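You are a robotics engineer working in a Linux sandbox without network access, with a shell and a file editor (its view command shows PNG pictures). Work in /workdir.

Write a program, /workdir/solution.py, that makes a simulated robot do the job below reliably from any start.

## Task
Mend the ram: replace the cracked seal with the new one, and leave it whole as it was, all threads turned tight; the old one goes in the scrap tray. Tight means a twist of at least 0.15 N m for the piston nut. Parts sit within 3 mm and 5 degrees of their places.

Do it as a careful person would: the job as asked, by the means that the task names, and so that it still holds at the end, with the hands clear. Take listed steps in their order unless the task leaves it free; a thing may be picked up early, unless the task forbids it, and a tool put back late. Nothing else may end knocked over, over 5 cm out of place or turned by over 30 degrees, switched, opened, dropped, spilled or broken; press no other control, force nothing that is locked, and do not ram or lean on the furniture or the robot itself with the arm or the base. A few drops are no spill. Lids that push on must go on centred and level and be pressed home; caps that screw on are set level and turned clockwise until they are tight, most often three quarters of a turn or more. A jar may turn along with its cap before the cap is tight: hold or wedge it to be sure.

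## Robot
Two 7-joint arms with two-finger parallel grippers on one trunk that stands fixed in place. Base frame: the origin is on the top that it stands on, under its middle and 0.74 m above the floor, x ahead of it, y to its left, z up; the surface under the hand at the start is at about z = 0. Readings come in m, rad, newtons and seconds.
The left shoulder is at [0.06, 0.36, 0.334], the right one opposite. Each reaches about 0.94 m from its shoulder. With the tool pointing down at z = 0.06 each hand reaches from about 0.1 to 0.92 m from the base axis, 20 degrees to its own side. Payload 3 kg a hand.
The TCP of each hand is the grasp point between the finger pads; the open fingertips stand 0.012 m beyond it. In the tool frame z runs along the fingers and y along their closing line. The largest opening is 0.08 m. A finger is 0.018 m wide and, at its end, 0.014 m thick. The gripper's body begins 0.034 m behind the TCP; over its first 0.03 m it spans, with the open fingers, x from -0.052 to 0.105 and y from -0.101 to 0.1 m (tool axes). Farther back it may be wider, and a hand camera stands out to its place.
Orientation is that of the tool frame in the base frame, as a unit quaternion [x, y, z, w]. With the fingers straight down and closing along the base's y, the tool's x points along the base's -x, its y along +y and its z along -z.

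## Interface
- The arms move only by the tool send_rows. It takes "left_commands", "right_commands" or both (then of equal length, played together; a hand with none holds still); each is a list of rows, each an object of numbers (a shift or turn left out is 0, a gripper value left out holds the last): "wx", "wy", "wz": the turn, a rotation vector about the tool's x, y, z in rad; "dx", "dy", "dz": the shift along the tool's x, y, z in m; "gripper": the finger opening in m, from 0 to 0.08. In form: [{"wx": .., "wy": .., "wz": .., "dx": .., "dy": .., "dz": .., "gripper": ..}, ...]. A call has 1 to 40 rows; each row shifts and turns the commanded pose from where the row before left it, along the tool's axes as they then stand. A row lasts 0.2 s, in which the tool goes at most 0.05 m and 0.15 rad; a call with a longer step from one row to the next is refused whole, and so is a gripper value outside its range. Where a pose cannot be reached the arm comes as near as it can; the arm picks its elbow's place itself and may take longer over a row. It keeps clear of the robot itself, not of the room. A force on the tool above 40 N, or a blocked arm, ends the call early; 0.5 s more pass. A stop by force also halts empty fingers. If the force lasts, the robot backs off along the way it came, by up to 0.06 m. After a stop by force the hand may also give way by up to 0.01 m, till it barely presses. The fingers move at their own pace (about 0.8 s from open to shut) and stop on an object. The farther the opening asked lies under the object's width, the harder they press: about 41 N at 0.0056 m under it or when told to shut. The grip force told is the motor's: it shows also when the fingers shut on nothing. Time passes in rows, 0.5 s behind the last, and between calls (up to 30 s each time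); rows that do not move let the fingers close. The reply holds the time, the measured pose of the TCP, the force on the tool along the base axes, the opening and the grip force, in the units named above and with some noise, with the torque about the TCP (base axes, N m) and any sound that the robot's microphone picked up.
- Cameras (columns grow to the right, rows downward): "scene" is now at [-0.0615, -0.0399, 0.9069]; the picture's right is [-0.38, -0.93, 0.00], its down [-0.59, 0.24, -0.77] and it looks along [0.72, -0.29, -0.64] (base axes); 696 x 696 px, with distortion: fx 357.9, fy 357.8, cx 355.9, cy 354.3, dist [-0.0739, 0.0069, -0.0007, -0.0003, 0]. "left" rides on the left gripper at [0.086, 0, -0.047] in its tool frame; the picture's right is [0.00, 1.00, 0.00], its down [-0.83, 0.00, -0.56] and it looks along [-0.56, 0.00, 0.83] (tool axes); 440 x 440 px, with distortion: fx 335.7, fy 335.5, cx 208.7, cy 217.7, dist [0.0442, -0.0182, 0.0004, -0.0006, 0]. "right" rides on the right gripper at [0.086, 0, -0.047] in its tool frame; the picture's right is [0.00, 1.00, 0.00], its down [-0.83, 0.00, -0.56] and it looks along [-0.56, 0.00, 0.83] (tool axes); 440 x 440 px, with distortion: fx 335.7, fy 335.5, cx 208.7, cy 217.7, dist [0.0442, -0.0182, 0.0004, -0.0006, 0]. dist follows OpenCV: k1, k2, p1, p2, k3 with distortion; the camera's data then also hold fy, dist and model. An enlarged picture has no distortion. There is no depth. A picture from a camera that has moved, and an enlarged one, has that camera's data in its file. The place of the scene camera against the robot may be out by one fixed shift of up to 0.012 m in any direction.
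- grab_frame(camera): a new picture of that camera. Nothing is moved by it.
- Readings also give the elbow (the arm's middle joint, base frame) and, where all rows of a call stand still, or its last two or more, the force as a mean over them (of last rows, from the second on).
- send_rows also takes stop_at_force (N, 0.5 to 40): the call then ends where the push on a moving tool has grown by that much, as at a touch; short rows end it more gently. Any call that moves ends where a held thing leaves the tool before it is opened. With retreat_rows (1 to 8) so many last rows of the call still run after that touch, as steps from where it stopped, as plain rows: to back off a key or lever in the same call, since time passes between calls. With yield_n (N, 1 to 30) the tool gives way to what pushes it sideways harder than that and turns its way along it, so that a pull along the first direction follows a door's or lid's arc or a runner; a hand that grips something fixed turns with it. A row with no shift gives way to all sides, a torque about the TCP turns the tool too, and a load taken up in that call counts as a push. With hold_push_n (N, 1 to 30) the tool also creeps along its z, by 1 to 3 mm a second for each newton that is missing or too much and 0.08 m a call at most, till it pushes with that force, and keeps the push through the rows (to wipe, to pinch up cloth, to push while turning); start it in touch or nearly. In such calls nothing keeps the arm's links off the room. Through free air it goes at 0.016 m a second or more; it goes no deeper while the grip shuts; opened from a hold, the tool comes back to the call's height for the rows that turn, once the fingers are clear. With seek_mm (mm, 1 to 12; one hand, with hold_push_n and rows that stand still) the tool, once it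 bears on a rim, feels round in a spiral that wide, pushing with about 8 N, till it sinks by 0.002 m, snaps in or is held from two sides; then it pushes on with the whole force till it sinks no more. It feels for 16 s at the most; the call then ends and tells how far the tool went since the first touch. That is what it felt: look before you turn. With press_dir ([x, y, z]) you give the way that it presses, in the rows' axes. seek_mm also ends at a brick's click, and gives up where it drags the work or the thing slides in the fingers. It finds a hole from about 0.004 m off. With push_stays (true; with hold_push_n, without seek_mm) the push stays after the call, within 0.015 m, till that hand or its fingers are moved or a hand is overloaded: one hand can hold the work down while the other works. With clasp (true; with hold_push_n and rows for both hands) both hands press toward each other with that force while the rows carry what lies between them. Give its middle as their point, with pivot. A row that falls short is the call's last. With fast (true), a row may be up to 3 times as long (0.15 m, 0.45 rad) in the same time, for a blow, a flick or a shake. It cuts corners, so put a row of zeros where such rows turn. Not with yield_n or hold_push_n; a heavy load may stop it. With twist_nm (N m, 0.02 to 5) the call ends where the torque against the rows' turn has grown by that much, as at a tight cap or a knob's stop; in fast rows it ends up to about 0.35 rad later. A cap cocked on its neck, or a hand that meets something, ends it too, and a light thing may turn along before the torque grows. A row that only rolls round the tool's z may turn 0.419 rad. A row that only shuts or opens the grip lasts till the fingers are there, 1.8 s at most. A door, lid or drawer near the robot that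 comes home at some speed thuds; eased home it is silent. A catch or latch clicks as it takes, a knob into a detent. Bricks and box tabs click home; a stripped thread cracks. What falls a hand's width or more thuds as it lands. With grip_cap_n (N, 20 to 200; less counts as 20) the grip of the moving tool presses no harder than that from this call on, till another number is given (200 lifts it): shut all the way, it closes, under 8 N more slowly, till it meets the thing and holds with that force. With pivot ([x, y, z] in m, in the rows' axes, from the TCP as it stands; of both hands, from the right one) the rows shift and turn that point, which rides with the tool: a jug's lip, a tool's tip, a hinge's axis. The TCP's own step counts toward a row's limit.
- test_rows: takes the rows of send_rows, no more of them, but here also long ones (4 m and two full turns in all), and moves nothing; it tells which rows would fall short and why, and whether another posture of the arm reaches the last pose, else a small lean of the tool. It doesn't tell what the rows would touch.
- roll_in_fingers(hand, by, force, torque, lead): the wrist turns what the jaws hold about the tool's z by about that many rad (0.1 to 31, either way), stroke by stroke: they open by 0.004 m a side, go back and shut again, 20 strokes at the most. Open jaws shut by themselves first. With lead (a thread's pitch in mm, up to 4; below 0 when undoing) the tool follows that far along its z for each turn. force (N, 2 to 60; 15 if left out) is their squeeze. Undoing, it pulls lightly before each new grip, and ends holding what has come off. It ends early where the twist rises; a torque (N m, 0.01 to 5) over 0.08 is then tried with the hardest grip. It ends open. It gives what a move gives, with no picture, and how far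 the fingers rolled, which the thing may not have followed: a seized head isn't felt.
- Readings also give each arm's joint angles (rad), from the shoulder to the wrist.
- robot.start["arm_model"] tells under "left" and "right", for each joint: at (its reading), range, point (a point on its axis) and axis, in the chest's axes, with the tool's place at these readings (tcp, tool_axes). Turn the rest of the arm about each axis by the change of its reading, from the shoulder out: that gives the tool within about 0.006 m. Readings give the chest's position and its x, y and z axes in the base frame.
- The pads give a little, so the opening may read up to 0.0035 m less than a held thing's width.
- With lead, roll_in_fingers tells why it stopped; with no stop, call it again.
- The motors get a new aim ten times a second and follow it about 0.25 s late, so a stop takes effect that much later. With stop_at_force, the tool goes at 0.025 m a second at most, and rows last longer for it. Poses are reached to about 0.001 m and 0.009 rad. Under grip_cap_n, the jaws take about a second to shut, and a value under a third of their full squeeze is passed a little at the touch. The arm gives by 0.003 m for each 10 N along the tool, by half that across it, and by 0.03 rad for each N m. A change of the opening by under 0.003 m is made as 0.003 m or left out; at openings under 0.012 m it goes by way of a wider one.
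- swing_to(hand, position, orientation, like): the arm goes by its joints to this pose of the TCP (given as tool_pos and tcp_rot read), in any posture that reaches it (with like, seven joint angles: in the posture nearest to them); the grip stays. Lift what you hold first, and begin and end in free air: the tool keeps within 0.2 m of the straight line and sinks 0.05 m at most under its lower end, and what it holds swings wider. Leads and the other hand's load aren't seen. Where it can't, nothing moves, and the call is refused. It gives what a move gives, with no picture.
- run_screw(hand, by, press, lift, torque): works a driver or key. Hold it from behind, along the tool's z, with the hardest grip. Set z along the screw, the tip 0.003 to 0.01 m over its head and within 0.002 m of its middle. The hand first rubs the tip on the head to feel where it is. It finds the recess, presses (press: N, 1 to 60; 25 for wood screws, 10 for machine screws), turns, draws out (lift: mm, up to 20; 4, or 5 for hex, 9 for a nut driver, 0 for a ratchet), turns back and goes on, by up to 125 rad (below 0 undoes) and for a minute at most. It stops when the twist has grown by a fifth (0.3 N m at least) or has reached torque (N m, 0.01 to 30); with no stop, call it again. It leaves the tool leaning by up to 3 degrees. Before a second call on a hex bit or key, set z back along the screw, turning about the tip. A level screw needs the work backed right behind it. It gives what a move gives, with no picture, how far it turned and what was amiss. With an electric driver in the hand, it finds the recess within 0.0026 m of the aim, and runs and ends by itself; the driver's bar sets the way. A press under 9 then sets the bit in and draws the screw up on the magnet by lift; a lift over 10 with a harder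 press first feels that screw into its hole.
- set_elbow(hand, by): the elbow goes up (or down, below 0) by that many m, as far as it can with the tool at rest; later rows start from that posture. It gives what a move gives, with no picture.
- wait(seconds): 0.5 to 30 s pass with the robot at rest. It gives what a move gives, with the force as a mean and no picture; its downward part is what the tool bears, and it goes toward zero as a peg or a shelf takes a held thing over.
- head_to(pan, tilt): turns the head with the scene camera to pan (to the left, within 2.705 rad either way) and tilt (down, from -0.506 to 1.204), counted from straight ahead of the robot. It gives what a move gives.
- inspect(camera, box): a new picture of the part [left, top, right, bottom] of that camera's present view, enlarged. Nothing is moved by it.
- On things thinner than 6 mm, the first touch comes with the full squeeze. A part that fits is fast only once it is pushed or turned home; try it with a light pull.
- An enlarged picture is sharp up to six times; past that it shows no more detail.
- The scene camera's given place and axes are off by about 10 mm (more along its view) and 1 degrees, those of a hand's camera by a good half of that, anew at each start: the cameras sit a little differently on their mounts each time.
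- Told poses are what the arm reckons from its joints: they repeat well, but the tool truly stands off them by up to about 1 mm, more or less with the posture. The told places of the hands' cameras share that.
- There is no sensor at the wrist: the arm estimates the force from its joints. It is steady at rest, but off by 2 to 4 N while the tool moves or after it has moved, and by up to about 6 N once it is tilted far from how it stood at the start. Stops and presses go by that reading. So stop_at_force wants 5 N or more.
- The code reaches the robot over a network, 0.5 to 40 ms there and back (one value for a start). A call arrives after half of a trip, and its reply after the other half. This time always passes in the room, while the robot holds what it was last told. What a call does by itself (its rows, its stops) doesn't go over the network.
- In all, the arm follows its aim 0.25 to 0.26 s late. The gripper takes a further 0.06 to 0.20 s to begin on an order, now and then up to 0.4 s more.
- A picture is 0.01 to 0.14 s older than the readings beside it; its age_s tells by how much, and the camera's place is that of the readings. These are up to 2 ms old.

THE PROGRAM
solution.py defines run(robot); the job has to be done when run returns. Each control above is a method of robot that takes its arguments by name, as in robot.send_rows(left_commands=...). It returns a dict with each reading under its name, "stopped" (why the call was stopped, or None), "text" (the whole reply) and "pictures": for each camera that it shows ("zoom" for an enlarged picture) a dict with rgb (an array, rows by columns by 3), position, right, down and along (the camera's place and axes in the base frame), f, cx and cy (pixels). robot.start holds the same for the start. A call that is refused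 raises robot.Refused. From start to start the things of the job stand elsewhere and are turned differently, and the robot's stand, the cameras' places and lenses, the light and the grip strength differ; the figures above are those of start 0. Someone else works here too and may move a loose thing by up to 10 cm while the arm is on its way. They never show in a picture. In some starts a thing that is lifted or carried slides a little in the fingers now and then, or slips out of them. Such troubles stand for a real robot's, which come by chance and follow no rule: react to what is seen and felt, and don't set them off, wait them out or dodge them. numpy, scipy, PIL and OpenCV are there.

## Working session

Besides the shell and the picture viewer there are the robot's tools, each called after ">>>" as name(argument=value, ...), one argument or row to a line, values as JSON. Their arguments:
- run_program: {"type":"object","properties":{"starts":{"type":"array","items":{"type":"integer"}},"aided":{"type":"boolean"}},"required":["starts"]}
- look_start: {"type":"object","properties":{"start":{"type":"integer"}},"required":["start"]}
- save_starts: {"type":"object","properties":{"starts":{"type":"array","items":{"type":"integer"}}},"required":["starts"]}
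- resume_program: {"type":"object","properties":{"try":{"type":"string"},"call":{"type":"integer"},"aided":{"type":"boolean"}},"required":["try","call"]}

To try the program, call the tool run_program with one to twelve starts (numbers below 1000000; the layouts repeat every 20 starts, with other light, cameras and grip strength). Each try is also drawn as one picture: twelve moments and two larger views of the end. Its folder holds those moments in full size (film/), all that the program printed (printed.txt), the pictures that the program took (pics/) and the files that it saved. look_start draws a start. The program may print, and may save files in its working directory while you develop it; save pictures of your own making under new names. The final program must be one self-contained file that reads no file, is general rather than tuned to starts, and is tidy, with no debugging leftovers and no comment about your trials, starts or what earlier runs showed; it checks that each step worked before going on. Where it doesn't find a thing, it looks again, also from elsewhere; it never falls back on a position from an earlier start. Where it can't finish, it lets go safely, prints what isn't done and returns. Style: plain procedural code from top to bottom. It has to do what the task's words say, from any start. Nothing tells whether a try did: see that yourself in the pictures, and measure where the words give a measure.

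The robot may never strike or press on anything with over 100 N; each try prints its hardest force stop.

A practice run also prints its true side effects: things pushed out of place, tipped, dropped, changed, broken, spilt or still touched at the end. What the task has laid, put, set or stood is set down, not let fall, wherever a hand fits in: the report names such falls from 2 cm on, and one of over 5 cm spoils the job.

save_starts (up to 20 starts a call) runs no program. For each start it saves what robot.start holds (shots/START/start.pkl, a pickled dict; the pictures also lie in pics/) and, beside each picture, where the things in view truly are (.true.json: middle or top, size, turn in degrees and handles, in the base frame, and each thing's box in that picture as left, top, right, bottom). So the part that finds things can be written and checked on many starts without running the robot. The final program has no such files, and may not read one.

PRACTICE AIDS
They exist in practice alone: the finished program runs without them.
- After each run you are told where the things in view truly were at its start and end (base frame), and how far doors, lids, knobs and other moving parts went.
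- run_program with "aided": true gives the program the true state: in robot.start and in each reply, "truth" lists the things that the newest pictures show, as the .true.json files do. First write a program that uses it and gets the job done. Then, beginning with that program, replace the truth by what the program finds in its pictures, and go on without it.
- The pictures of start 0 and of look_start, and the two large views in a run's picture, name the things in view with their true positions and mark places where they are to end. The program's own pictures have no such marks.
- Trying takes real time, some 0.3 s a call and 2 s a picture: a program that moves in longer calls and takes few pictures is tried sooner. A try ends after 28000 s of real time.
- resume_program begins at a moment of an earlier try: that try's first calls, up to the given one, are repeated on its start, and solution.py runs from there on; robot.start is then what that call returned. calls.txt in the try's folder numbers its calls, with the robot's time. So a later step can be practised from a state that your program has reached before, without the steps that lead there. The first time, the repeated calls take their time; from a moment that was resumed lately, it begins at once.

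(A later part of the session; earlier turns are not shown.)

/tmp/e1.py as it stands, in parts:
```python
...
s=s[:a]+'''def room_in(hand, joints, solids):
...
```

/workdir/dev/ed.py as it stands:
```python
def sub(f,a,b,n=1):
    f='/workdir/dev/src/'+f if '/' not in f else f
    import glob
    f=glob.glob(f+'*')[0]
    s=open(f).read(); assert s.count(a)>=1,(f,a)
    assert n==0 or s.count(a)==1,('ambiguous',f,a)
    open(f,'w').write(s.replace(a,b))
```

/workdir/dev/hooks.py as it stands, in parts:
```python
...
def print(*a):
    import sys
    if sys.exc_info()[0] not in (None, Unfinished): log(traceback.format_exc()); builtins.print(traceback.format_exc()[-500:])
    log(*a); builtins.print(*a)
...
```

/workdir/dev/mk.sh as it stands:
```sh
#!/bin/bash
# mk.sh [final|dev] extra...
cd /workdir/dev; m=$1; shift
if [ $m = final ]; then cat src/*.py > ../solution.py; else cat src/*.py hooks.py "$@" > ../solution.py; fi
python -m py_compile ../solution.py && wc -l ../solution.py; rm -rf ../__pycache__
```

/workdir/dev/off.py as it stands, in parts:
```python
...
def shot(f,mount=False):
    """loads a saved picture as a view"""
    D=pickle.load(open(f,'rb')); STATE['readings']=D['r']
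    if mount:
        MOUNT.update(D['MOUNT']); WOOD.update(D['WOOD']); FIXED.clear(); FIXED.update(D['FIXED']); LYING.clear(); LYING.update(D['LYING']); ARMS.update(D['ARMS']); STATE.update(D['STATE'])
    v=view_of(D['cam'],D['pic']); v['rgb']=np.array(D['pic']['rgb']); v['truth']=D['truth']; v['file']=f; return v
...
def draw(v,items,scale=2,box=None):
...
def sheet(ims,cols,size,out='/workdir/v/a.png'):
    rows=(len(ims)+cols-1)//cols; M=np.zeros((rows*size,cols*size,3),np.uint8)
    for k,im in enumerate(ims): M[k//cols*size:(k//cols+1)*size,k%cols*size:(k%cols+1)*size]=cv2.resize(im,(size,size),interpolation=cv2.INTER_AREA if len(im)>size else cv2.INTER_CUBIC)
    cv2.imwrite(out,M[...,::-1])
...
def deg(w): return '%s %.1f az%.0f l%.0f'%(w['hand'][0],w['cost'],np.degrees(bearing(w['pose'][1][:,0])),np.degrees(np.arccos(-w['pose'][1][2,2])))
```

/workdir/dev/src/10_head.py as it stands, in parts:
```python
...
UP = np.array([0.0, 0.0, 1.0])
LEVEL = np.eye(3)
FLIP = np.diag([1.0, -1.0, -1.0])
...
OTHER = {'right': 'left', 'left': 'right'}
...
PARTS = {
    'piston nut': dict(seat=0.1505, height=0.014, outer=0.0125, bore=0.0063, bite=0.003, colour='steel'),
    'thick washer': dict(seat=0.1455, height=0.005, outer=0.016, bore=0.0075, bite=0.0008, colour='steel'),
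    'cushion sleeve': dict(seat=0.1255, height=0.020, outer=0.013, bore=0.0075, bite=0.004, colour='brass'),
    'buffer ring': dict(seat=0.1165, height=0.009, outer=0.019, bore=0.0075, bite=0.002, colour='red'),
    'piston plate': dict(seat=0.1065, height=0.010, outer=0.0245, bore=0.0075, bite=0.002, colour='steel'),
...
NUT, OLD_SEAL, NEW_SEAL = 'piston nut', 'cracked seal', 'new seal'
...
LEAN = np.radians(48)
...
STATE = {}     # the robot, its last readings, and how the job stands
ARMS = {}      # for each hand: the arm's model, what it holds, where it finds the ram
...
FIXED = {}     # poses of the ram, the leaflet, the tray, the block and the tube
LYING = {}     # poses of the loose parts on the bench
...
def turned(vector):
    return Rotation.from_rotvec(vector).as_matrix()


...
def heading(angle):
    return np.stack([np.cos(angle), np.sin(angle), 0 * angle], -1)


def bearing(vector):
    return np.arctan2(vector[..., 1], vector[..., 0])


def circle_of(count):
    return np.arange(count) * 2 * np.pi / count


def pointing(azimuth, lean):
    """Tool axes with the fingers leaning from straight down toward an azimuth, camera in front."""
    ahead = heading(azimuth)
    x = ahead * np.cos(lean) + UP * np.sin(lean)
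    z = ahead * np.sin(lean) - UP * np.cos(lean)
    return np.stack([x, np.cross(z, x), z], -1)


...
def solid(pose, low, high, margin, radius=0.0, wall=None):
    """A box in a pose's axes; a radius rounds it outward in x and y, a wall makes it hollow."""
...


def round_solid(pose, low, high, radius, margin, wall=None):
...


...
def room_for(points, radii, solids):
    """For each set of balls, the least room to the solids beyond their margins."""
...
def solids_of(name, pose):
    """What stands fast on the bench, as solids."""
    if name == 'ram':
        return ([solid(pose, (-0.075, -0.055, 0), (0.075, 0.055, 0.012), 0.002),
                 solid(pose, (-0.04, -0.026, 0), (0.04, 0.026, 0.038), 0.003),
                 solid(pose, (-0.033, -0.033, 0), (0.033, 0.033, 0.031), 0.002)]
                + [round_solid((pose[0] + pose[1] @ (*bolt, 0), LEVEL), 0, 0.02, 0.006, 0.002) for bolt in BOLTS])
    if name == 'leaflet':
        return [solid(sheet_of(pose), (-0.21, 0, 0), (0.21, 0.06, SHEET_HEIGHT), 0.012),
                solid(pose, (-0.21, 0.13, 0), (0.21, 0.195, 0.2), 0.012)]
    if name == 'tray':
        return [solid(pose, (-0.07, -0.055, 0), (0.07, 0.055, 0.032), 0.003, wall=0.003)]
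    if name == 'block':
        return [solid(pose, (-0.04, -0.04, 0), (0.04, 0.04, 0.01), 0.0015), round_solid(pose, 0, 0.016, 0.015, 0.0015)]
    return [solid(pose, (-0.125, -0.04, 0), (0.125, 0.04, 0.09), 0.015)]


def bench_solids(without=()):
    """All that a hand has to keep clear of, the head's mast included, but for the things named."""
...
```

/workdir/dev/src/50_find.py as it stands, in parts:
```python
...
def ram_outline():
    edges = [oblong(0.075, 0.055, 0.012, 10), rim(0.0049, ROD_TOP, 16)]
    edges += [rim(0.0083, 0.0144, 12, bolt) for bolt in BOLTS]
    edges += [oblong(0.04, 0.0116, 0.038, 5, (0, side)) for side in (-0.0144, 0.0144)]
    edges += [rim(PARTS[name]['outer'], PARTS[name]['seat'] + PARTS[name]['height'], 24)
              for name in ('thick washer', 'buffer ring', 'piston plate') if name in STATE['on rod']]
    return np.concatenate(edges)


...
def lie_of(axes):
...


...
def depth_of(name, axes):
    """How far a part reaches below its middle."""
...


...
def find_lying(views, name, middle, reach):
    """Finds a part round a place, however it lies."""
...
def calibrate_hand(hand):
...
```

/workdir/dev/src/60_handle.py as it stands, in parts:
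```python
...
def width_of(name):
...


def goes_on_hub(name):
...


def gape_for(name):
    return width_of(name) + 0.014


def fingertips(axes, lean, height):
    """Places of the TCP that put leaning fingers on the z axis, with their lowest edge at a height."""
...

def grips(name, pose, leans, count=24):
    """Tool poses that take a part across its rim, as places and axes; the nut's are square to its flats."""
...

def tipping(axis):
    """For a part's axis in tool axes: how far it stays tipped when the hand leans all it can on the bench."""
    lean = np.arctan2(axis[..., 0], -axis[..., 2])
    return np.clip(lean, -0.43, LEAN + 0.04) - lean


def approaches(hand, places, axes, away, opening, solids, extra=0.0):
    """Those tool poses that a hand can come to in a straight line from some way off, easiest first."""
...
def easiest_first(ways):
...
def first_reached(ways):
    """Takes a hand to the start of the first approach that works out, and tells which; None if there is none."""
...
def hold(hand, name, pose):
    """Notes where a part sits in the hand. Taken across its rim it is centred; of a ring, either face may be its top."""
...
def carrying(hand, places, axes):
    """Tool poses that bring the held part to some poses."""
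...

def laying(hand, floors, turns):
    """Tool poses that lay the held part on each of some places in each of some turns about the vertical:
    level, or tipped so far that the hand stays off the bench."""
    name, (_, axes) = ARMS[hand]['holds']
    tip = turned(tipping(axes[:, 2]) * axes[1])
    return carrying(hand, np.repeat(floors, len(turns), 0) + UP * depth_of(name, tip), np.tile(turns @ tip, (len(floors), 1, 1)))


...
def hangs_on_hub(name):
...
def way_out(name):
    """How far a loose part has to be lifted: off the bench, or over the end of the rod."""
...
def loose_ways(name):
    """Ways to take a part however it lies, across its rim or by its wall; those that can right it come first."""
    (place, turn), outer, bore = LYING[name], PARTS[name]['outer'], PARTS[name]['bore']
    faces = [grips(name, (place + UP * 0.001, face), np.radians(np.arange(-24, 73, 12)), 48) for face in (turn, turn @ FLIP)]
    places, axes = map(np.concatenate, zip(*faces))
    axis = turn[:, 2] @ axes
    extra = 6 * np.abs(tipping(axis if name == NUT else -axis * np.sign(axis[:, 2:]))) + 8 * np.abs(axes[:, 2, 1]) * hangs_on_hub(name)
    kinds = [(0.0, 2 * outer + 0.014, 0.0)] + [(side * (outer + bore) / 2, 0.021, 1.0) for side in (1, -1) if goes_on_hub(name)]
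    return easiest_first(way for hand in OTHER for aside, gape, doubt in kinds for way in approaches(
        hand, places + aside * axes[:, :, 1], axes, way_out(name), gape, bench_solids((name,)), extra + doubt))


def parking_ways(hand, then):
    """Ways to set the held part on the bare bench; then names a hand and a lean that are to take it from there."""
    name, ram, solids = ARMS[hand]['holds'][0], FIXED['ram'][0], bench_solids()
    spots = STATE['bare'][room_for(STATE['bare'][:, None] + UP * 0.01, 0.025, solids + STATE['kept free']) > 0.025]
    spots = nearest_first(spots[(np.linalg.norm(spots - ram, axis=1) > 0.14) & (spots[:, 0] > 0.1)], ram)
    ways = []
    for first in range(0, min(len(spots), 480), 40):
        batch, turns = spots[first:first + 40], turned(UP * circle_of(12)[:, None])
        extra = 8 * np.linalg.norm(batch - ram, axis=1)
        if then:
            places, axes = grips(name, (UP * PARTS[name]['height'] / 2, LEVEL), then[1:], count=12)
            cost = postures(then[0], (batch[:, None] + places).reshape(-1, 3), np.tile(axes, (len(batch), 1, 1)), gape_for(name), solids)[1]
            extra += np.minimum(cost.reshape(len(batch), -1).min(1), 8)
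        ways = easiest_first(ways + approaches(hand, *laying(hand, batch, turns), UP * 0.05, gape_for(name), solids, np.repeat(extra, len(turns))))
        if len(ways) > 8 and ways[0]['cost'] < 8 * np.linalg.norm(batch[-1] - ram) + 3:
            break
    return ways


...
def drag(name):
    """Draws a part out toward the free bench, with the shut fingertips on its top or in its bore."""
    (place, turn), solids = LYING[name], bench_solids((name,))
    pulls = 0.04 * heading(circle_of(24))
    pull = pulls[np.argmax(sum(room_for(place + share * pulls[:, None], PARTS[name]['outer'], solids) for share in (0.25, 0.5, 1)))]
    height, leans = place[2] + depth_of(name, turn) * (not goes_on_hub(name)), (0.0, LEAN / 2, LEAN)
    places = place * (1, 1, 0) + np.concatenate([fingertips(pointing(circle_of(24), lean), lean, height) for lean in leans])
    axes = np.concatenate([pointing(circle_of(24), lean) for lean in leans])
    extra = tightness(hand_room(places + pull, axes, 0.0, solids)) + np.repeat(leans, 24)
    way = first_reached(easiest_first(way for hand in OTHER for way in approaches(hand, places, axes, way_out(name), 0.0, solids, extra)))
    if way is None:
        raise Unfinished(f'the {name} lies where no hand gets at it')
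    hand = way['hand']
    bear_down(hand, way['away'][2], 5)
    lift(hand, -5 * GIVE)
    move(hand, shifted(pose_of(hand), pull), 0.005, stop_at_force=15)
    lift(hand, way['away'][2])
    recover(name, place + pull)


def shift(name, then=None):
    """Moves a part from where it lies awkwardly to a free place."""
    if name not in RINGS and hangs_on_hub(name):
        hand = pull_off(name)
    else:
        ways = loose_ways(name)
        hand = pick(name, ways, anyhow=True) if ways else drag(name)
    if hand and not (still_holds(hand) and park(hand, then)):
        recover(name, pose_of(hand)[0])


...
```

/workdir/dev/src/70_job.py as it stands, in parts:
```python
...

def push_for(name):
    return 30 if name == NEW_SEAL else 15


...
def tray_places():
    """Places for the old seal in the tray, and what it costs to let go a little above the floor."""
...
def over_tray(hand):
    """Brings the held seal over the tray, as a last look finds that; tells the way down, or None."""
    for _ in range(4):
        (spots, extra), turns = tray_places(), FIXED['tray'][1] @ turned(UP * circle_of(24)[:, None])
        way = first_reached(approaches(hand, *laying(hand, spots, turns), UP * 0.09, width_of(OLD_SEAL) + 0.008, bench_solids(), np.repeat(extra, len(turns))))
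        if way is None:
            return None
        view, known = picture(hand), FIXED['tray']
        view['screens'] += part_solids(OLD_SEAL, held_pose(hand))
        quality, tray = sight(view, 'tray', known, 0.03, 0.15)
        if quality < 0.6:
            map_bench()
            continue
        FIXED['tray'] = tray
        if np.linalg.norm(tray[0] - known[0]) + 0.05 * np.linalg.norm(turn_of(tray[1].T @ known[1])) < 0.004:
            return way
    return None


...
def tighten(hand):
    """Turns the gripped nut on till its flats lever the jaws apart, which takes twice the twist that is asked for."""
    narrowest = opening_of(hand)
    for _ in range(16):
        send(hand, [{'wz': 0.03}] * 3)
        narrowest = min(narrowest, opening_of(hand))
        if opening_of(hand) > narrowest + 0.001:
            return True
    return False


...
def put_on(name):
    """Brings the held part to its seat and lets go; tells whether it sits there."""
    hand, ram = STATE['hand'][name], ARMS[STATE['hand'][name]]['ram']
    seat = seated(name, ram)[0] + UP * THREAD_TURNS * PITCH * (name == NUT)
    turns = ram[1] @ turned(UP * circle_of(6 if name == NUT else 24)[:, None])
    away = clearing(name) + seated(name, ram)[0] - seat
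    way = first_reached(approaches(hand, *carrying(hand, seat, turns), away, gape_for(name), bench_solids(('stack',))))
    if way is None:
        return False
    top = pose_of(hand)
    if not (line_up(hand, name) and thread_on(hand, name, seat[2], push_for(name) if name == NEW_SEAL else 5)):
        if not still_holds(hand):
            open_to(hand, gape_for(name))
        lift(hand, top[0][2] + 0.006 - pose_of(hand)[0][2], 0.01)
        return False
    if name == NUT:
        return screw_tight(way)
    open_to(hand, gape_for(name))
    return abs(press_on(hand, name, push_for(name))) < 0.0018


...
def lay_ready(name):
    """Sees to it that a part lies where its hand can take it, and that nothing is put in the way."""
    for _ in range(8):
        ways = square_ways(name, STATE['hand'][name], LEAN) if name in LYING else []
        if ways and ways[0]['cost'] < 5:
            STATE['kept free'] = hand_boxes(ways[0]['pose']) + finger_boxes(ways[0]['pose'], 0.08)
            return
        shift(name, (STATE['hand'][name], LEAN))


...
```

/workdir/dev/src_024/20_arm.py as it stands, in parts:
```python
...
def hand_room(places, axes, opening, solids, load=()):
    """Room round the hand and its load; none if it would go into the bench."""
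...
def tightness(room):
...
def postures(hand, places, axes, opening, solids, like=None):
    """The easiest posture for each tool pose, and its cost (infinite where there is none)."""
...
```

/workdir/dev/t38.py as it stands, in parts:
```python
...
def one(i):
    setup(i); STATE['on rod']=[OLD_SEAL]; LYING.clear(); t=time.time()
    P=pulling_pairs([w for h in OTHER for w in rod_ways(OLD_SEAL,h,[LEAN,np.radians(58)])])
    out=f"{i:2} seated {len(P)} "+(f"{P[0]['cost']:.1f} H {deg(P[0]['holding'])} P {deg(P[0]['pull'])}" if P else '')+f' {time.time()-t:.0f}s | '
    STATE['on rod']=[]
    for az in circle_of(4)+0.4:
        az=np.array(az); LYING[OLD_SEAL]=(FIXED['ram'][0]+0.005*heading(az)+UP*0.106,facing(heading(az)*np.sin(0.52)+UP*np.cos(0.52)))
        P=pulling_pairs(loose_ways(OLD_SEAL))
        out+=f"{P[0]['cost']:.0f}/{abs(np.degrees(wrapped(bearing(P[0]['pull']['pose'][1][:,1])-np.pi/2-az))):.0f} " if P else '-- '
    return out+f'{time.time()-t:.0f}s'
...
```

View /workdir/v/a.png

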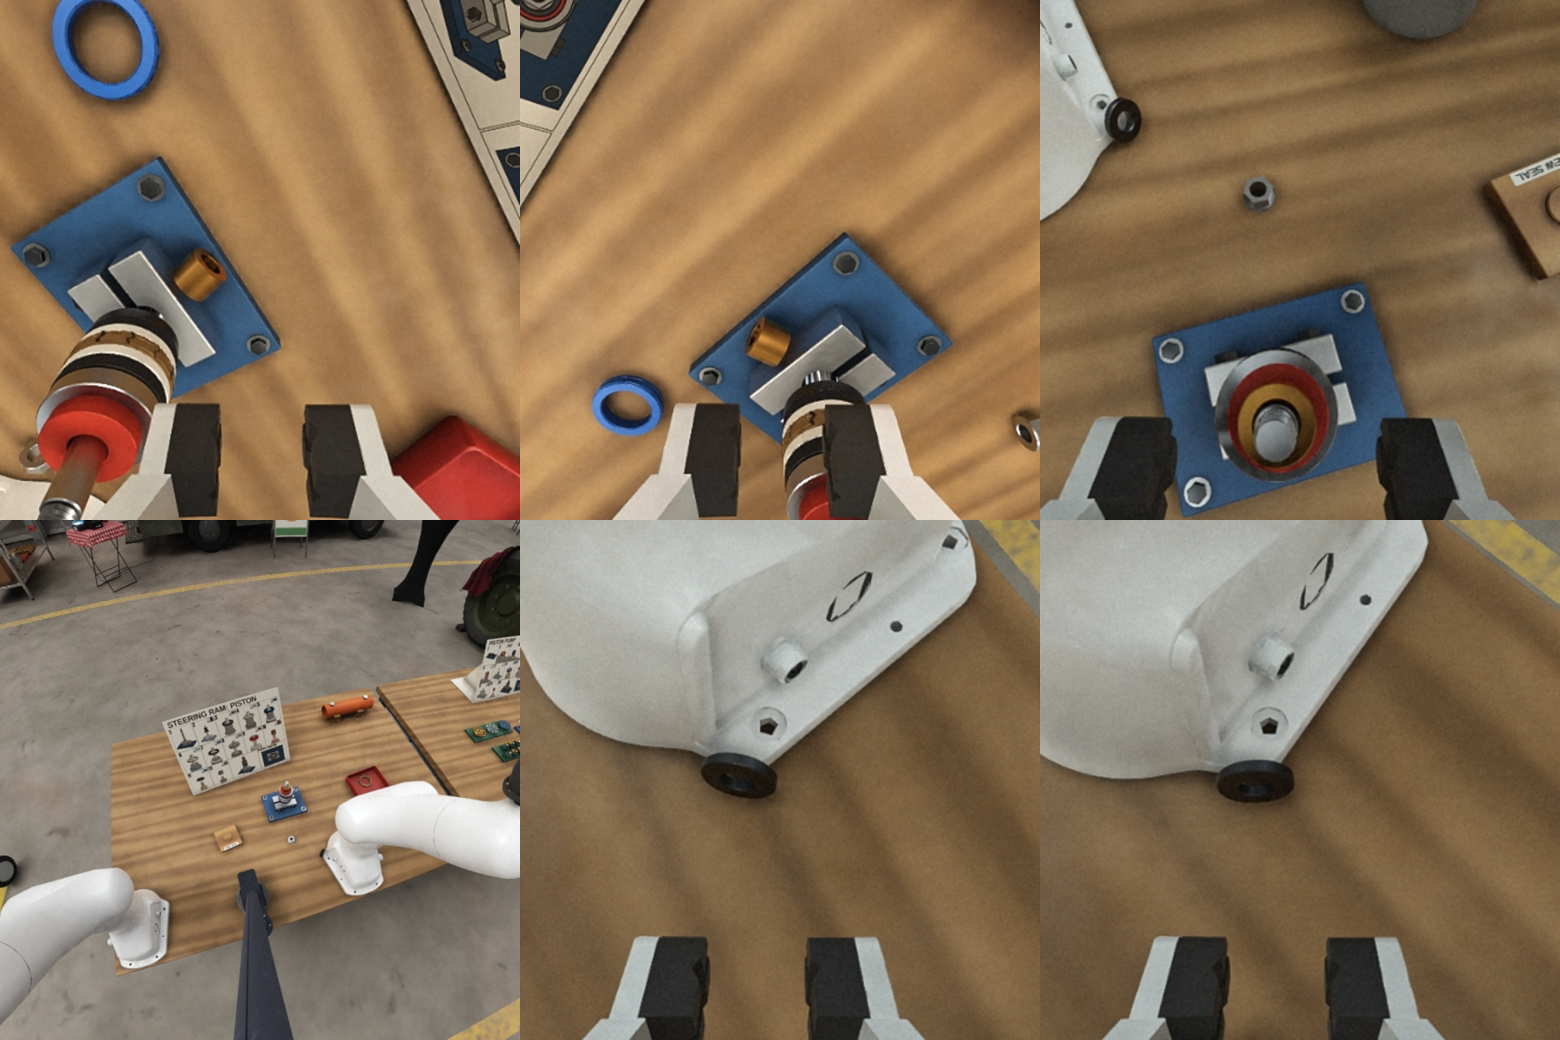

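```bash
cd /workdir && cp -r dev/src dev/src_025 && cat > /tmp/e.py <<'E'
exec(open('/workdir/dev/ed.py').read())
sub('60','''def tipping(axis):
    """For a part's axis in tool axes: how far it stays tipped when the hand leans all it can on the bench."""
    lean = np.arctan2(axis[..., 0], -axis[..., 2])
    return np.clip(lean, -0.43, LEAN + 0.04) - lean
''','''def righting(axis):
    """For a part's axis in tool axes: the lean of the hand on the bench that rights it best, and how far it stays tipped."""
    lean = np.clip(np.arctan2(axis[..., 0], np.abs(axis[..., 1]) - axis[..., 2]), -0.43, LEAN + 0.04)
    return lean, np.arccos(np.clip(axis[..., 0] * np.sin(lean) - axis[..., 2] * np.cos(lean), -1, 1))
''')
sub('60','''def laying(hand, floors, turns):
    """Tool poses that lay the held part on each of some places in each of some turns about the vertical:
    level, or tipped so far that the hand stays off the bench."""
    name, (_, axes) = ARMS[hand]['holds']
    tip = turned(tipping(axes[:, 2]) * axes[1])
    return carrying(hand, np.repeat(floors, len(turns), 0) + UP * depth_of(name, tip), np.tile(turns @ tip, (len(floors), 1, 1)))
''','''def laying(hand, floors, azimuths):
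    """Tool poses that lay the held part, as level as can be, on each of some places from each of some sides."""
    name, (offset, turn) = ARMS[hand]['holds']
    axes = pointing(azimuths, righting(turn[:, 2])[0])
    places = floors[:, None] + UP * depth_of(name, axes[0] @ turn) - axes @ offset
    return places.reshape(-1, 3), np.tile(axes, (len(floors), 1, 1))
''')
sub('60','''    """Ways to take a part however it lies, across its rim or by its wall; those that can right it come first."""
    (place, turn), outer, bore = LYING[name], PARTS[name]['outer'], PARTS[name]['bore']
    faces = [grips(name, (place + UP * 0.001, face), np.radians(np.arange(-24, 73, 12)), 48) for face in (turn, turn @ FLIP)]
    places, axes = map(np.concatenate, zip(*faces))
    axis = turn[:, 2] @ axes
    extra = 6 * np.abs(tipping(axis if name == NUT else -axis * np.sign(axis[:, 2:]))) + 8 * np.abs(axes[:, 2, 1]) * hangs_on_hub(name)
    kinds = [(0.0, 2 * outer + 0.014, 0.0)] + [(side * (outer + bore) / 2, 0.021, 1.0) for side in (1, -1) if goes_on_hub(name)]
    return easiest_first(way for hand in OTHER for aside, gape, doubt in kinds for way in approaches(
        hand, places + aside * axes[:, :, 1], axes, way_out(name), gape, bench_solids((name,)), extra + doubt))
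''','''    """Ways to take a part however it lies: across its rim, by its wall or by its faces. Those that can right it come first."""
    (place, turn), outer, bore = LYING[name], PARTS[name]['outer'], PARTS[name]['bore']
    leans = np.radians(np.arange(-24, 73, 12))
    places, axes = map(np.concatenate, zip(*[grips(name, (place + UP * 0.001, face), leans, 48) for face in (turn, turn @ FLIP)]))
    kinds = [(places, axes, 2 * outer + 0.014, 0.0)]
    if goes_on_hub(name):
        kinds += [(places + side * (outer + bore) / 2 * axes[:, :, 1], axes, 0.021, 1.0) for side in (1, -1)]
    if lie_of(turn) == 'on its side':
        sides = bearing(turn[:, 2]) + np.array([-0.5, 0.5]) * np.pi
        kinds.append((place + np.concatenate([fingertips(pointing(sides, lean), lean, -0.003) for lean in leans]),
                      np.concatenate([pointing(sides, lean) for lean in leans]), PARTS[name]['height'] + 0.014, 1.0))
    ways = []
    for hand, (places, axes, gape, doubt) in itertools.product(OTHER, kinds):
        axis = turn[:, 2] @ axes
        tipped = righting(axis if name == NUT else axis * np.copysign(1, -axis[:, 2:]))[1]
        ways += approaches(hand, places, axes, way_out(name), gape, bench_solids((name,)),
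                           doubt + 6 * tipped + 8 * np.abs(axes[:, 2, 1]) * hangs_on_hub(name))
    return easiest_first(ways)
''')
sub('60','''        batch, turns = spots[first:first + 40], turned(UP * circle_of(12)[:, None])
''','''        batch, sides = spots[first:first + 40], circle_of(12)
''')
sub('60','''            cost = postures(then[0], (batch[:, None] + places).reshape(-1, 3), np.tile(axes, (len(batch), 1, 1)), gape_for(name), solids)[1]
            extra += np.minimum(cost.reshape(len(batch), -1).min(1), 8)
        ways = easiest_first(ways + approaches(hand, *laying(hand, batch, turns), UP * 0.05, gape_for(name), solids, np.repeat(extra, len(turns))))
''','''            places, axes = (batch[:, None] + places).reshape(-1, 3), np.tile(axes, (len(batch), 1, 1))
            joints, cost = postures(then[0], places, axes, gape_for(name), solids)
            cost = np.maximum(cost, postures(then[0], places + UP * 0.05, axes, gape_for(name), solids, joints)[1])
            extra += np.minimum(cost.reshape(len(batch), -1).min(1), 8)
        ways = easiest_first(ways + approaches(hand, *laying(hand, batch, sides), UP * 0.05, gape_for(name), solids, np.repeat(extra, len(sides))))
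''')
sub('60','''(0.0, LEAN / 2, LEAN)
''','''np.radians((-40, 0, 24, 48, 62))
''')
sub('60','''np.repeat(leans, 24)''','''np.repeat(np.abs(leans), 24)''')
sub('60','''    """Moves a part from where it lies awkwardly to a free place."""
''','''    """Moves a part from where it lies awkwardly to a free place."""
    STATE['kept free'].append(round_solid((LYING[name][0], LEVEL), -0.01, 0.01, 0.0, 0.0))
''')
sub('70','''STATE['kept free'] = hand_boxes''','''STATE['kept free'] += hand_boxes''')
sub('70','''        (spots, extra), turns = tray_places(), FIXED['tray'][1] @ turned(UP * circle_of(24)[:, None])
        way = first_reached(approaches(hand, *laying(hand, spots, turns), UP * 0.09, width_of(OLD_SEAL) + 0.008, bench_solids(), np.repeat(extra, len(turns))))
''','''        (spots, extra), sides = tray_places(), bearing(FIXED['tray'][1][:, 0]) + circle_of(24)
        way = first_reached(approaches(hand, *laying(hand, spots, sides), UP * 0.09, width_of(OLD_SEAL) + 0.008, bench_solids(), np.repeat(extra, len(sides))))
''')
E
python /tmp/e.py; cat > dev/t39.py <<'E'
exec(open('/workdir/dev/off.py').read())
fs=sorted(glob.glob('/workdir/runs/025_start5/s*.pkl'))
v=shot(fs[-2],True); w=shot(fs[-1],True); n='cushion sleeve'
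q,p=find_lying([v,w],n,np.array([0.35,-0.2,0.007]),0.05); LYING[n]=p; print(q,p)
t=time.time(); W=loose_ways(n); print([deg(x) for x in W[:6]],time.time()-t)
x=W[0]; h=x['hand']
STATE['readings']=dict(STATE['readings']); STATE['readings'][h+'_tool_pos']=x['pose'][0]; STATE['readings'][h+'_tcp_rot']=Rotation.from_matrix(x['pose'][1]).as_quat()
hold(h,n,p); del LYING[n]; print(ARMS[h]['holds'])
t=time.time(); P=parking_ways(h,('left',LEAN)); print([(deg(x),x['pose'][0]) for x in P[:3]],time.time()-t)
E
python dev/t39.py
```

```text
0.7602415408040875 (array([ 0.332, -0.193,  0.026]), array([[-0.001,  0.259, -0.966],
       [-0.   , -0.966, -0.259],
       [-1.   , -0.   ,  0.001]]))
[] 1.994767189025879Traceback (most recent call last):
  File "/workdir/dev/t39.py", line 6, in <module>
    x=W[0]; h=x['hand']
      ~^^^
IndexError: list index out of range
```

```bash
cd /workdir && grep -n "def righting" -A5 dev/src/60_handle.py && cat > dev/t39.py <<'E'
exec(open('/workdir/dev/off.py').read())
fs=sorted(glob.glob('/workdir/runs/025_start5/s*.pkl'))
v=shot(fs[-2],True); w=shot(fs[-1],True); n='cushion sleeve'
q,p=find_lying([v,w],n,np.array([0.35,-0.2,0.007]),0.05); LYING[n]=p
ram=FIXED['ram']; print((p[0]-ram[0])@ram[1], p[1][:,2]@ram[1], np.degrees(bearing(ram[1][:,0])))
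leans=np.radians(np.arange(-24,73,12)); sides=bearing(p[1][:,2])+np.array([-0.5,0.5])*np.pi; print(np.degrees(sides))
P=p[0]+np.concatenate([fingertips(pointing(sides,l),l,-0.003) for l in leans]); A=np.concatenate([pointing(sides,l) for l in leans])
S=bench_solids((n,))
for k in range(len(P)):
    r=[hand_room(P[k:k+1],A[k:k+1],0.034,[s])[0] for s in S]
    print(np.degrees(leans[k//2]).round(),np.degrees(sides[k%2]).round(),np.argmin(r),round(min(r),4),[postures(h,P[k:k+1],A[k:k+1],0.034,S)[1] for h in OTHER])
print([(k,s['middle']) for k,s in enumerate(S)][:24])
E
python dev/t39.py
```

```text
31:def righting(axis):
32-    """For a part's axis in tool axes: the lean of the hand on the bench that rights it best, and how far it stays tipped."""
33-    lean = np.clip(np.arctan2(axis[..., 0], np.abs(axis[..., 1]) - axis[..., 2]), -0.43, LEAN + 0.04)
34-    return lean, np.arccos(np.clip(axis[..., 0] * np.sin(lean) - axis[..., 2] * np.cos(lean), -1, 1))
35-
36-
[ 0.007 -0.041  0.026] [-0.257  0.966  0.001] 90.10750859331667
[-254.985  -74.985]
-24.0 -255.0 20 -0.0184 [array([inf]), array([inf])]
-24.0 -75.0 20 -0.0184 [array([inf]), array([inf])]
-12.0 -255.0 6 -0.0184 [array([inf]), array([inf])]
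-12.0 -75.0 20 -0.0176 [array([inf]), array([inf])]
0.0 -255.0 6 -0.0184 [array([inf]), array([inf])]
0.0 -75.0 6 -0.0184 [array([inf]), array([inf])]
12.0 -255.0 20 -0.0176 [array([inf]), array([inf])]
12.0 -75.0 6 -0.0184 [array([inf]), array([inf])]
24.0 -255.0 20 -0.0184 [array([inf]), array([inf])]
24.0 -75.0 20 -0.0184 [array([inf]), array([inf])]
36.0 -255.0 6 -0.017 [array([inf]), array([inf])]
36.0 -75.0 20 -0.0183 [array([inf]), array([inf])]
48.0 -255.0 6 -0.0175 [array([inf]), array([inf])]
48.0 -75.0 6 -0.0175 [array([inf]), array([inf])]
60.0 -255.0 6 -0.0175 [array([inf]), array([inf])]
60.0 -75.0 6 -0.0175 [array([inf]), array([inf])]
72.0 -255.0 0 -1.0 [array([inf]), array([inf])]
72.0 -75.0 0 -1.0 [array([inf]), array([inf])]
[(0, array([0.   , 0.   , 0.028])), (1, array([0.   , 0.   , 0.043])), (2, array([-0.018,  0.   ,  0.093])), (3, array([-0.051,  0.   ,  0.25 ])), (4, array([-0.108,  0.   ,  0.6  ])), (5, array([ 0.291, -0.2  ,  0.006])), (6, array([ 0.291, -0.2  ,  0.019])), (7, array([ 0.291, -0.2  ,  0.015])), (8, array([ 0.334, -0.263,  0.01 ])), (9, array([ 0.248, -0.263,  0.01 ])), (10, array([ 0.334, -0.137,  0.01 ])), (11, array([ 0.248, -0.137,  0.01 ])), (12, array([ 0.591, -0.11 ,  0.12 ])), (13, array([ 0.661, -0.103,  0.1  ])), (14, array([ 0.407, -0.484,  0.016])), (15, array([0.238, 0.053, 0.005])), (16, array([0.238, 0.053, 0.008])), (17, array([ 0.652, -0.648,  0.045])), (18, array([ 0.291, -0.2  ,  0.1  ])), (19, array([ 0.291, -0.2  ,  0.071])), (20, array([ 0.291, -0.2  ,  0.083])), (21, array([ 0.291, -0.2  ,  0.121])), (22, array([ 0.291, -0.2  ,  0.112])), (23, array([ 0.291, -0.2  ,  0.102]))]
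```

```bash
cd /workdir && cat > /tmp/e.py <<'E'
exec(open('/workdir/dev/ed.py').read())
sub('60','''    leans = np.radians(np.arange(-24, 73, 12))
    places, axes = map(np.concatenate, zip(*[grips(name, (place + UP * 0.001, face), leans, 48) for face in (turn, turn @ FLIP)]))
    kinds = [(places, axes, 2 * outer + 0.014, 0.0)]
''','''    leans = np.radians(np.arange(-48, 73, 12))
    places, axes = map(np.concatenate, zip(*[grips(name, (place + UP * 0.001, face), leans, 48) for face in (turn, turn @ FLIP)]))
    shallow = places + np.repeat([turn[:, 2], -turn[:, 2]], len(places) // 2, 0) * 0.35 * PARTS[name]['height']
    kinds = [(places, axes, 2 * outer + 0.014, 0.0), (shallow, axes, 2 * outer + 0.007, 4.0)]
''')
E
python /tmp/e.py; cat > dev/t39.py <<'E'
exec(open('/workdir/dev/off.py').read())
fs=sorted(glob.glob('/workdir/runs/025_start5/s*.pkl'))
v=shot(fs[-2],True); w=shot(fs[-1],True); n='cushion sleeve'
q,p=find_lying([v,w],n,np.array([0.35,-0.2,0.007]),0.05); LYING[n]=p
t=time.time(); W=loose_ways(n); print([deg(x) for x in W[:6]],time.time()-t)
del LYING[n]; ram=FIXED['ram']
side=lambda az: turned(UP*az)@turned((0,np.pi/2,0))
def dragways(name):
    (place, turn), solids = LYING[name], bench_solids((name,))
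    pulls = 0.04 * heading(circle_of(24))
    pull = pulls[np.argmax(sum(room_for(place + share * pulls[:, None], PARTS[name]['outer'], solids) for share in (0.25, 0.5, 1)))]
    height, leans = place[2] + depth_of(name, turn) * (not goes_on_hub(name)), np.radians((-40, 0, 24, 48, 62))
    places = place * (1, 1, 0) + np.concatenate([fingertips(pointing(circle_of(24), lean), lean, height) for lean in leans])
    axes = np.concatenate([pointing(circle_of(24), lean) for lean in leans])
    extra = tightness(hand_room(places + pull, axes, 0.0, solids)) + np.repeat(np.abs(leans), 24)
    return easiest_first(way for hand in OTHER for way in approaches(hand, places, axes, way_out(name), 0.0, solids, extra))
for n,ax in [('cushion sleeve',LEVEL),('cushion sleeve',side(0)),('cushion sleeve',side(np.pi/2)),('thick washer',LEVEL),(NUT,LEVEL),(NUT,side(0.3)),('buffer ring',LEVEL),('piston plate',LEVEL)]:
    out=f'{n:15} {lie_of(ax):12}'
    o=PARTS[n]['outer']
    for xy in [(0,0.027+o),(0,-0.027-o),(0.041+o,0),(-0.041-o,0)]:
        LYING[n]=(ram[0]+ram[1]@(*xy,0.012+depth_of(n,ax)),ram[1]@ax)
        t=time.time(); W=loose_ways(n); D=[] if W else dragways(n)
        out+=' | '+(deg(W[0]) if W else 'drag '+deg(D[0]) if D else 'NONE')
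    print(out,f'{time.time()-t:.0f}s',flush=True); del LYING[n]
E
timeout 550 python dev/t39.py
```

```text
['l 7.2 az24 l33', 'l 7.2 az19 l31', 'l 7.3 az15 l30', 'r 7.8 az15 l30', 'r 8.0 az19 l31', 'r 8.3 az24 l33'] 5.056073188781738
cushion sleeve  upright      | drag l 5.6 az-15 l62 | NONE | r 3.2 az-90 l60 | r 5.0 az90 l60 4s
cushion sleeve  on its side  | drag l 5.0 az-15 l62 | NONE | r 4.4 az90 l30 | l 3.7 az-90 l30 5s
cushion sleeve  on its side  | drag l 5.0 az-15 l62 | l 7.0 az0 l30 | r 12.5 az-90 l60 | r 14.5 az90 l60 5s
thick washer    upright      | NONE | NONE | r 6.3 az-90 l48 | r 8.5 az98 l60 5s
piston nut      upright      | NONE | NONE | r 3.2 az-90 l60 | r 5.0 az90 l60 5s
piston nut      on its side  | drag l 4.9 az-15 l62 | NONE | l 8.0 az107 l30 | l 15.2 az-70 l19 5s
buffer ring     upright      | l 10.0 az-7 l60 | drag r 5.3 az180 l48 | r 7.2 az-105 l60 | r 8.3 az105 l60 4s
piston plate    upright      | l 7.8 az-7 l48 | l 3.3 az0 l36 | r 3.3 az-67 l60 | r 4.0 az113 l60 4s
```

```bash
cd /workdir && cat > dev/t40.py <<'E'
exec(open('/workdir/dev/off.py').read())
ims=[]
for f in sorted(glob.glob('/workdir/runs/025_start5/s*calibrate_hand.pkl'))[:8]:
    v=shot(sorted(glob.glob('/workdir/runs/025_start5/s*.pkl'))[-1],True); v=shot(f); ram=ARMS[v['camera']]['ram']
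    pts=np.concatenate([np.array([(sx*0.026+0.007*np.cos(a),sy*0.033,0.024+0.007*np.sin(a)) for a in circle_of(12)]) for sx in (1,-1) for sy in (1,-1)])
    ims.append(draw(v,[ram[0]+pts@ram[1].T],4,(ram[0]+UP*0.02,0.065)))
sheet(ims,4,390)
E
python dev/t40.py
```

```text
(no output)
```

View /workdir/v/a.png

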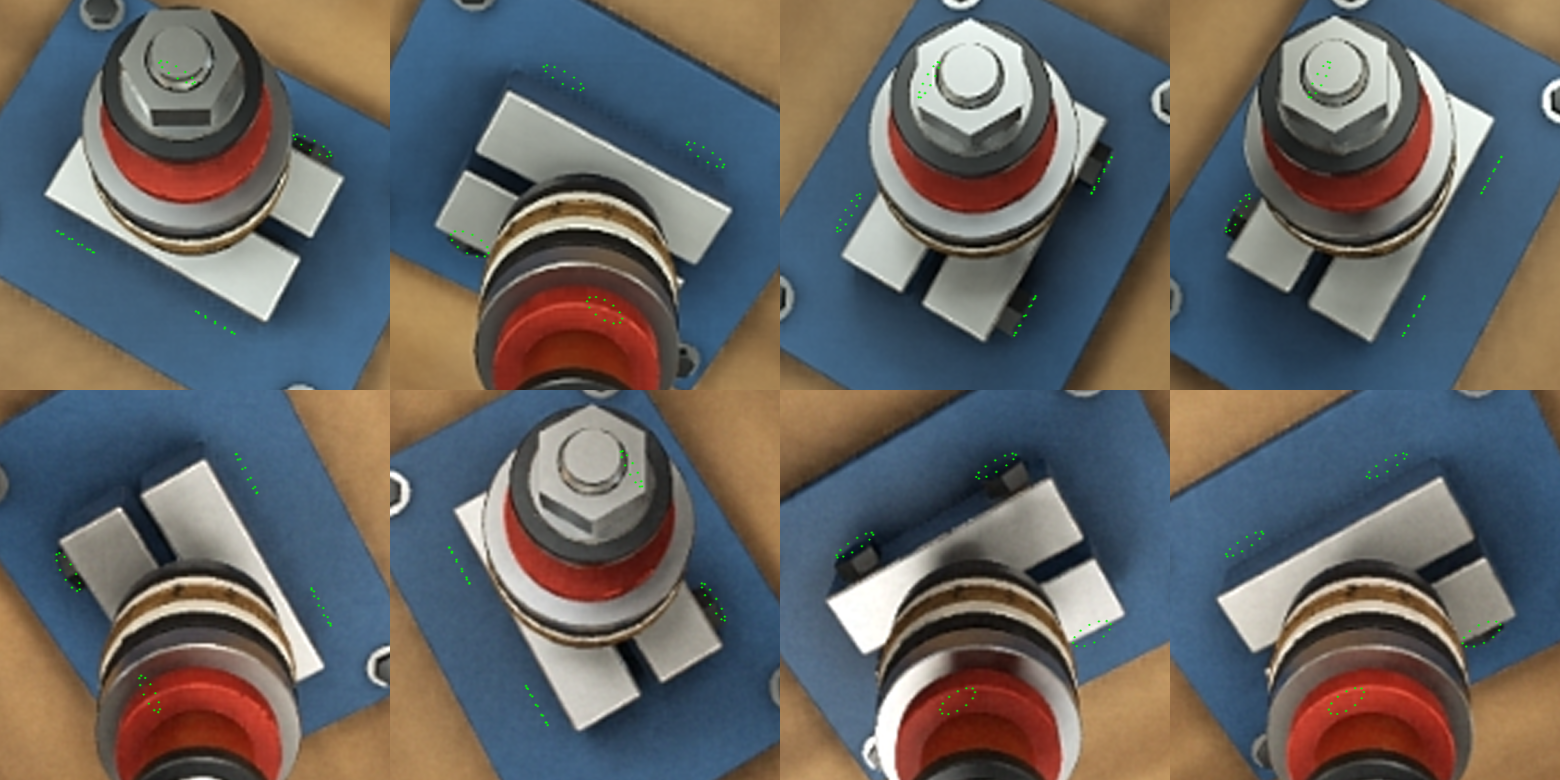

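```bash
cd /workdir && cat > /tmp/e.py <<'E'
exec(open('/workdir/dev/ed.py').read())
sub('10','''                 solid(pose, (-0.04, -0.026, 0), (0.04, 0.026, 0.038), 0.003),
                 solid(pose, (-0.033, -0.033, 0), (0.033, 0.033, 0.031), 0.002)]
''','''                 solid(pose, (-0.04, -0.026, 0), (0.04, 0.026, 0.038), 0.002)]
                + [solid(pose, (x - 0.006, -0.032, 0.019), (x + 0.006, 0.032, 0.032), 0.001) for x in (-0.028, 0.028)]
''')
sub('70','''    """Turns the gripped nut on till its flats lever the jaws apart, which takes twice the twist that is asked for."""''','''    """Turns the gripped nut on till its flats lever the jaws apart, which takes more twist than the job asks for."""''')
sub('70','''def push_for(name):
    return 30 if name == NEW_SEAL else 15
''','''def push_for(name, light=15):
    """The new seal is a push fit; the other parts are loose."""
    return 30 if name == NEW_SEAL else light
''')
sub('70','''push_for(name) if name == NEW_SEAL else 5''','''push_for(name, 5)''')
E
python /tmp/e.py; timeout 550 python dev/t39.py; dev/mk.sh dev x_drop.py
```

```text
['l 7.1 az15 l30', 'l 7.1 az20 l31', 'l 7.2 az24 l33', 'r 7.7 az15 l30', 'r 7.9 az20 l31', 'r 8.3 az24 l33'] 5.466426372528076
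cushion sleeve  upright      | drag l 5.2 az-15 l62 | NONE | r 3.2 az-90 l60 | r 5.0 az90 l60 5s
cushion sleeve  on its side  | drag l 5.0 az-15 l62 | NONE | r 4.4 az90 l30 | l 3.7 az-90 l30 5s
cushion sleeve  on its side  | drag l 5.0 az-15 l62 | l 7.0 az0 l30 | r 12.4 az-90 l60 | r 14.4 az90 l60 6s
thick washer    upright      | drag l 6.8 az-30 l62 | NONE | r 6.3 az-90 l48 | r 8.5 az98 l60 4s
piston nut      upright      | drag l 5.5 az-15 l62 | NONE | r 3.1 az-90 l60 | r 4.9 az90 l60 4s
piston nut      on its side  | drag l 4.9 az-15 l62 | NONE | l 8.0 az107 l30 | l 15.2 az-70 l19 5s
buffer ring     upright      | l 8.2 az0 l48 | l 3.6 az0 l36 | r 7.1 az-105 l60 | r 8.2 az105 l60 4s
piston plate    upright      | l 7.7 az-7 l48 | l 3.3 az0 l36 | r 2.3 az-112 l48 | l 2.4 az-67 l24 4s
2147 ../solution.py
```

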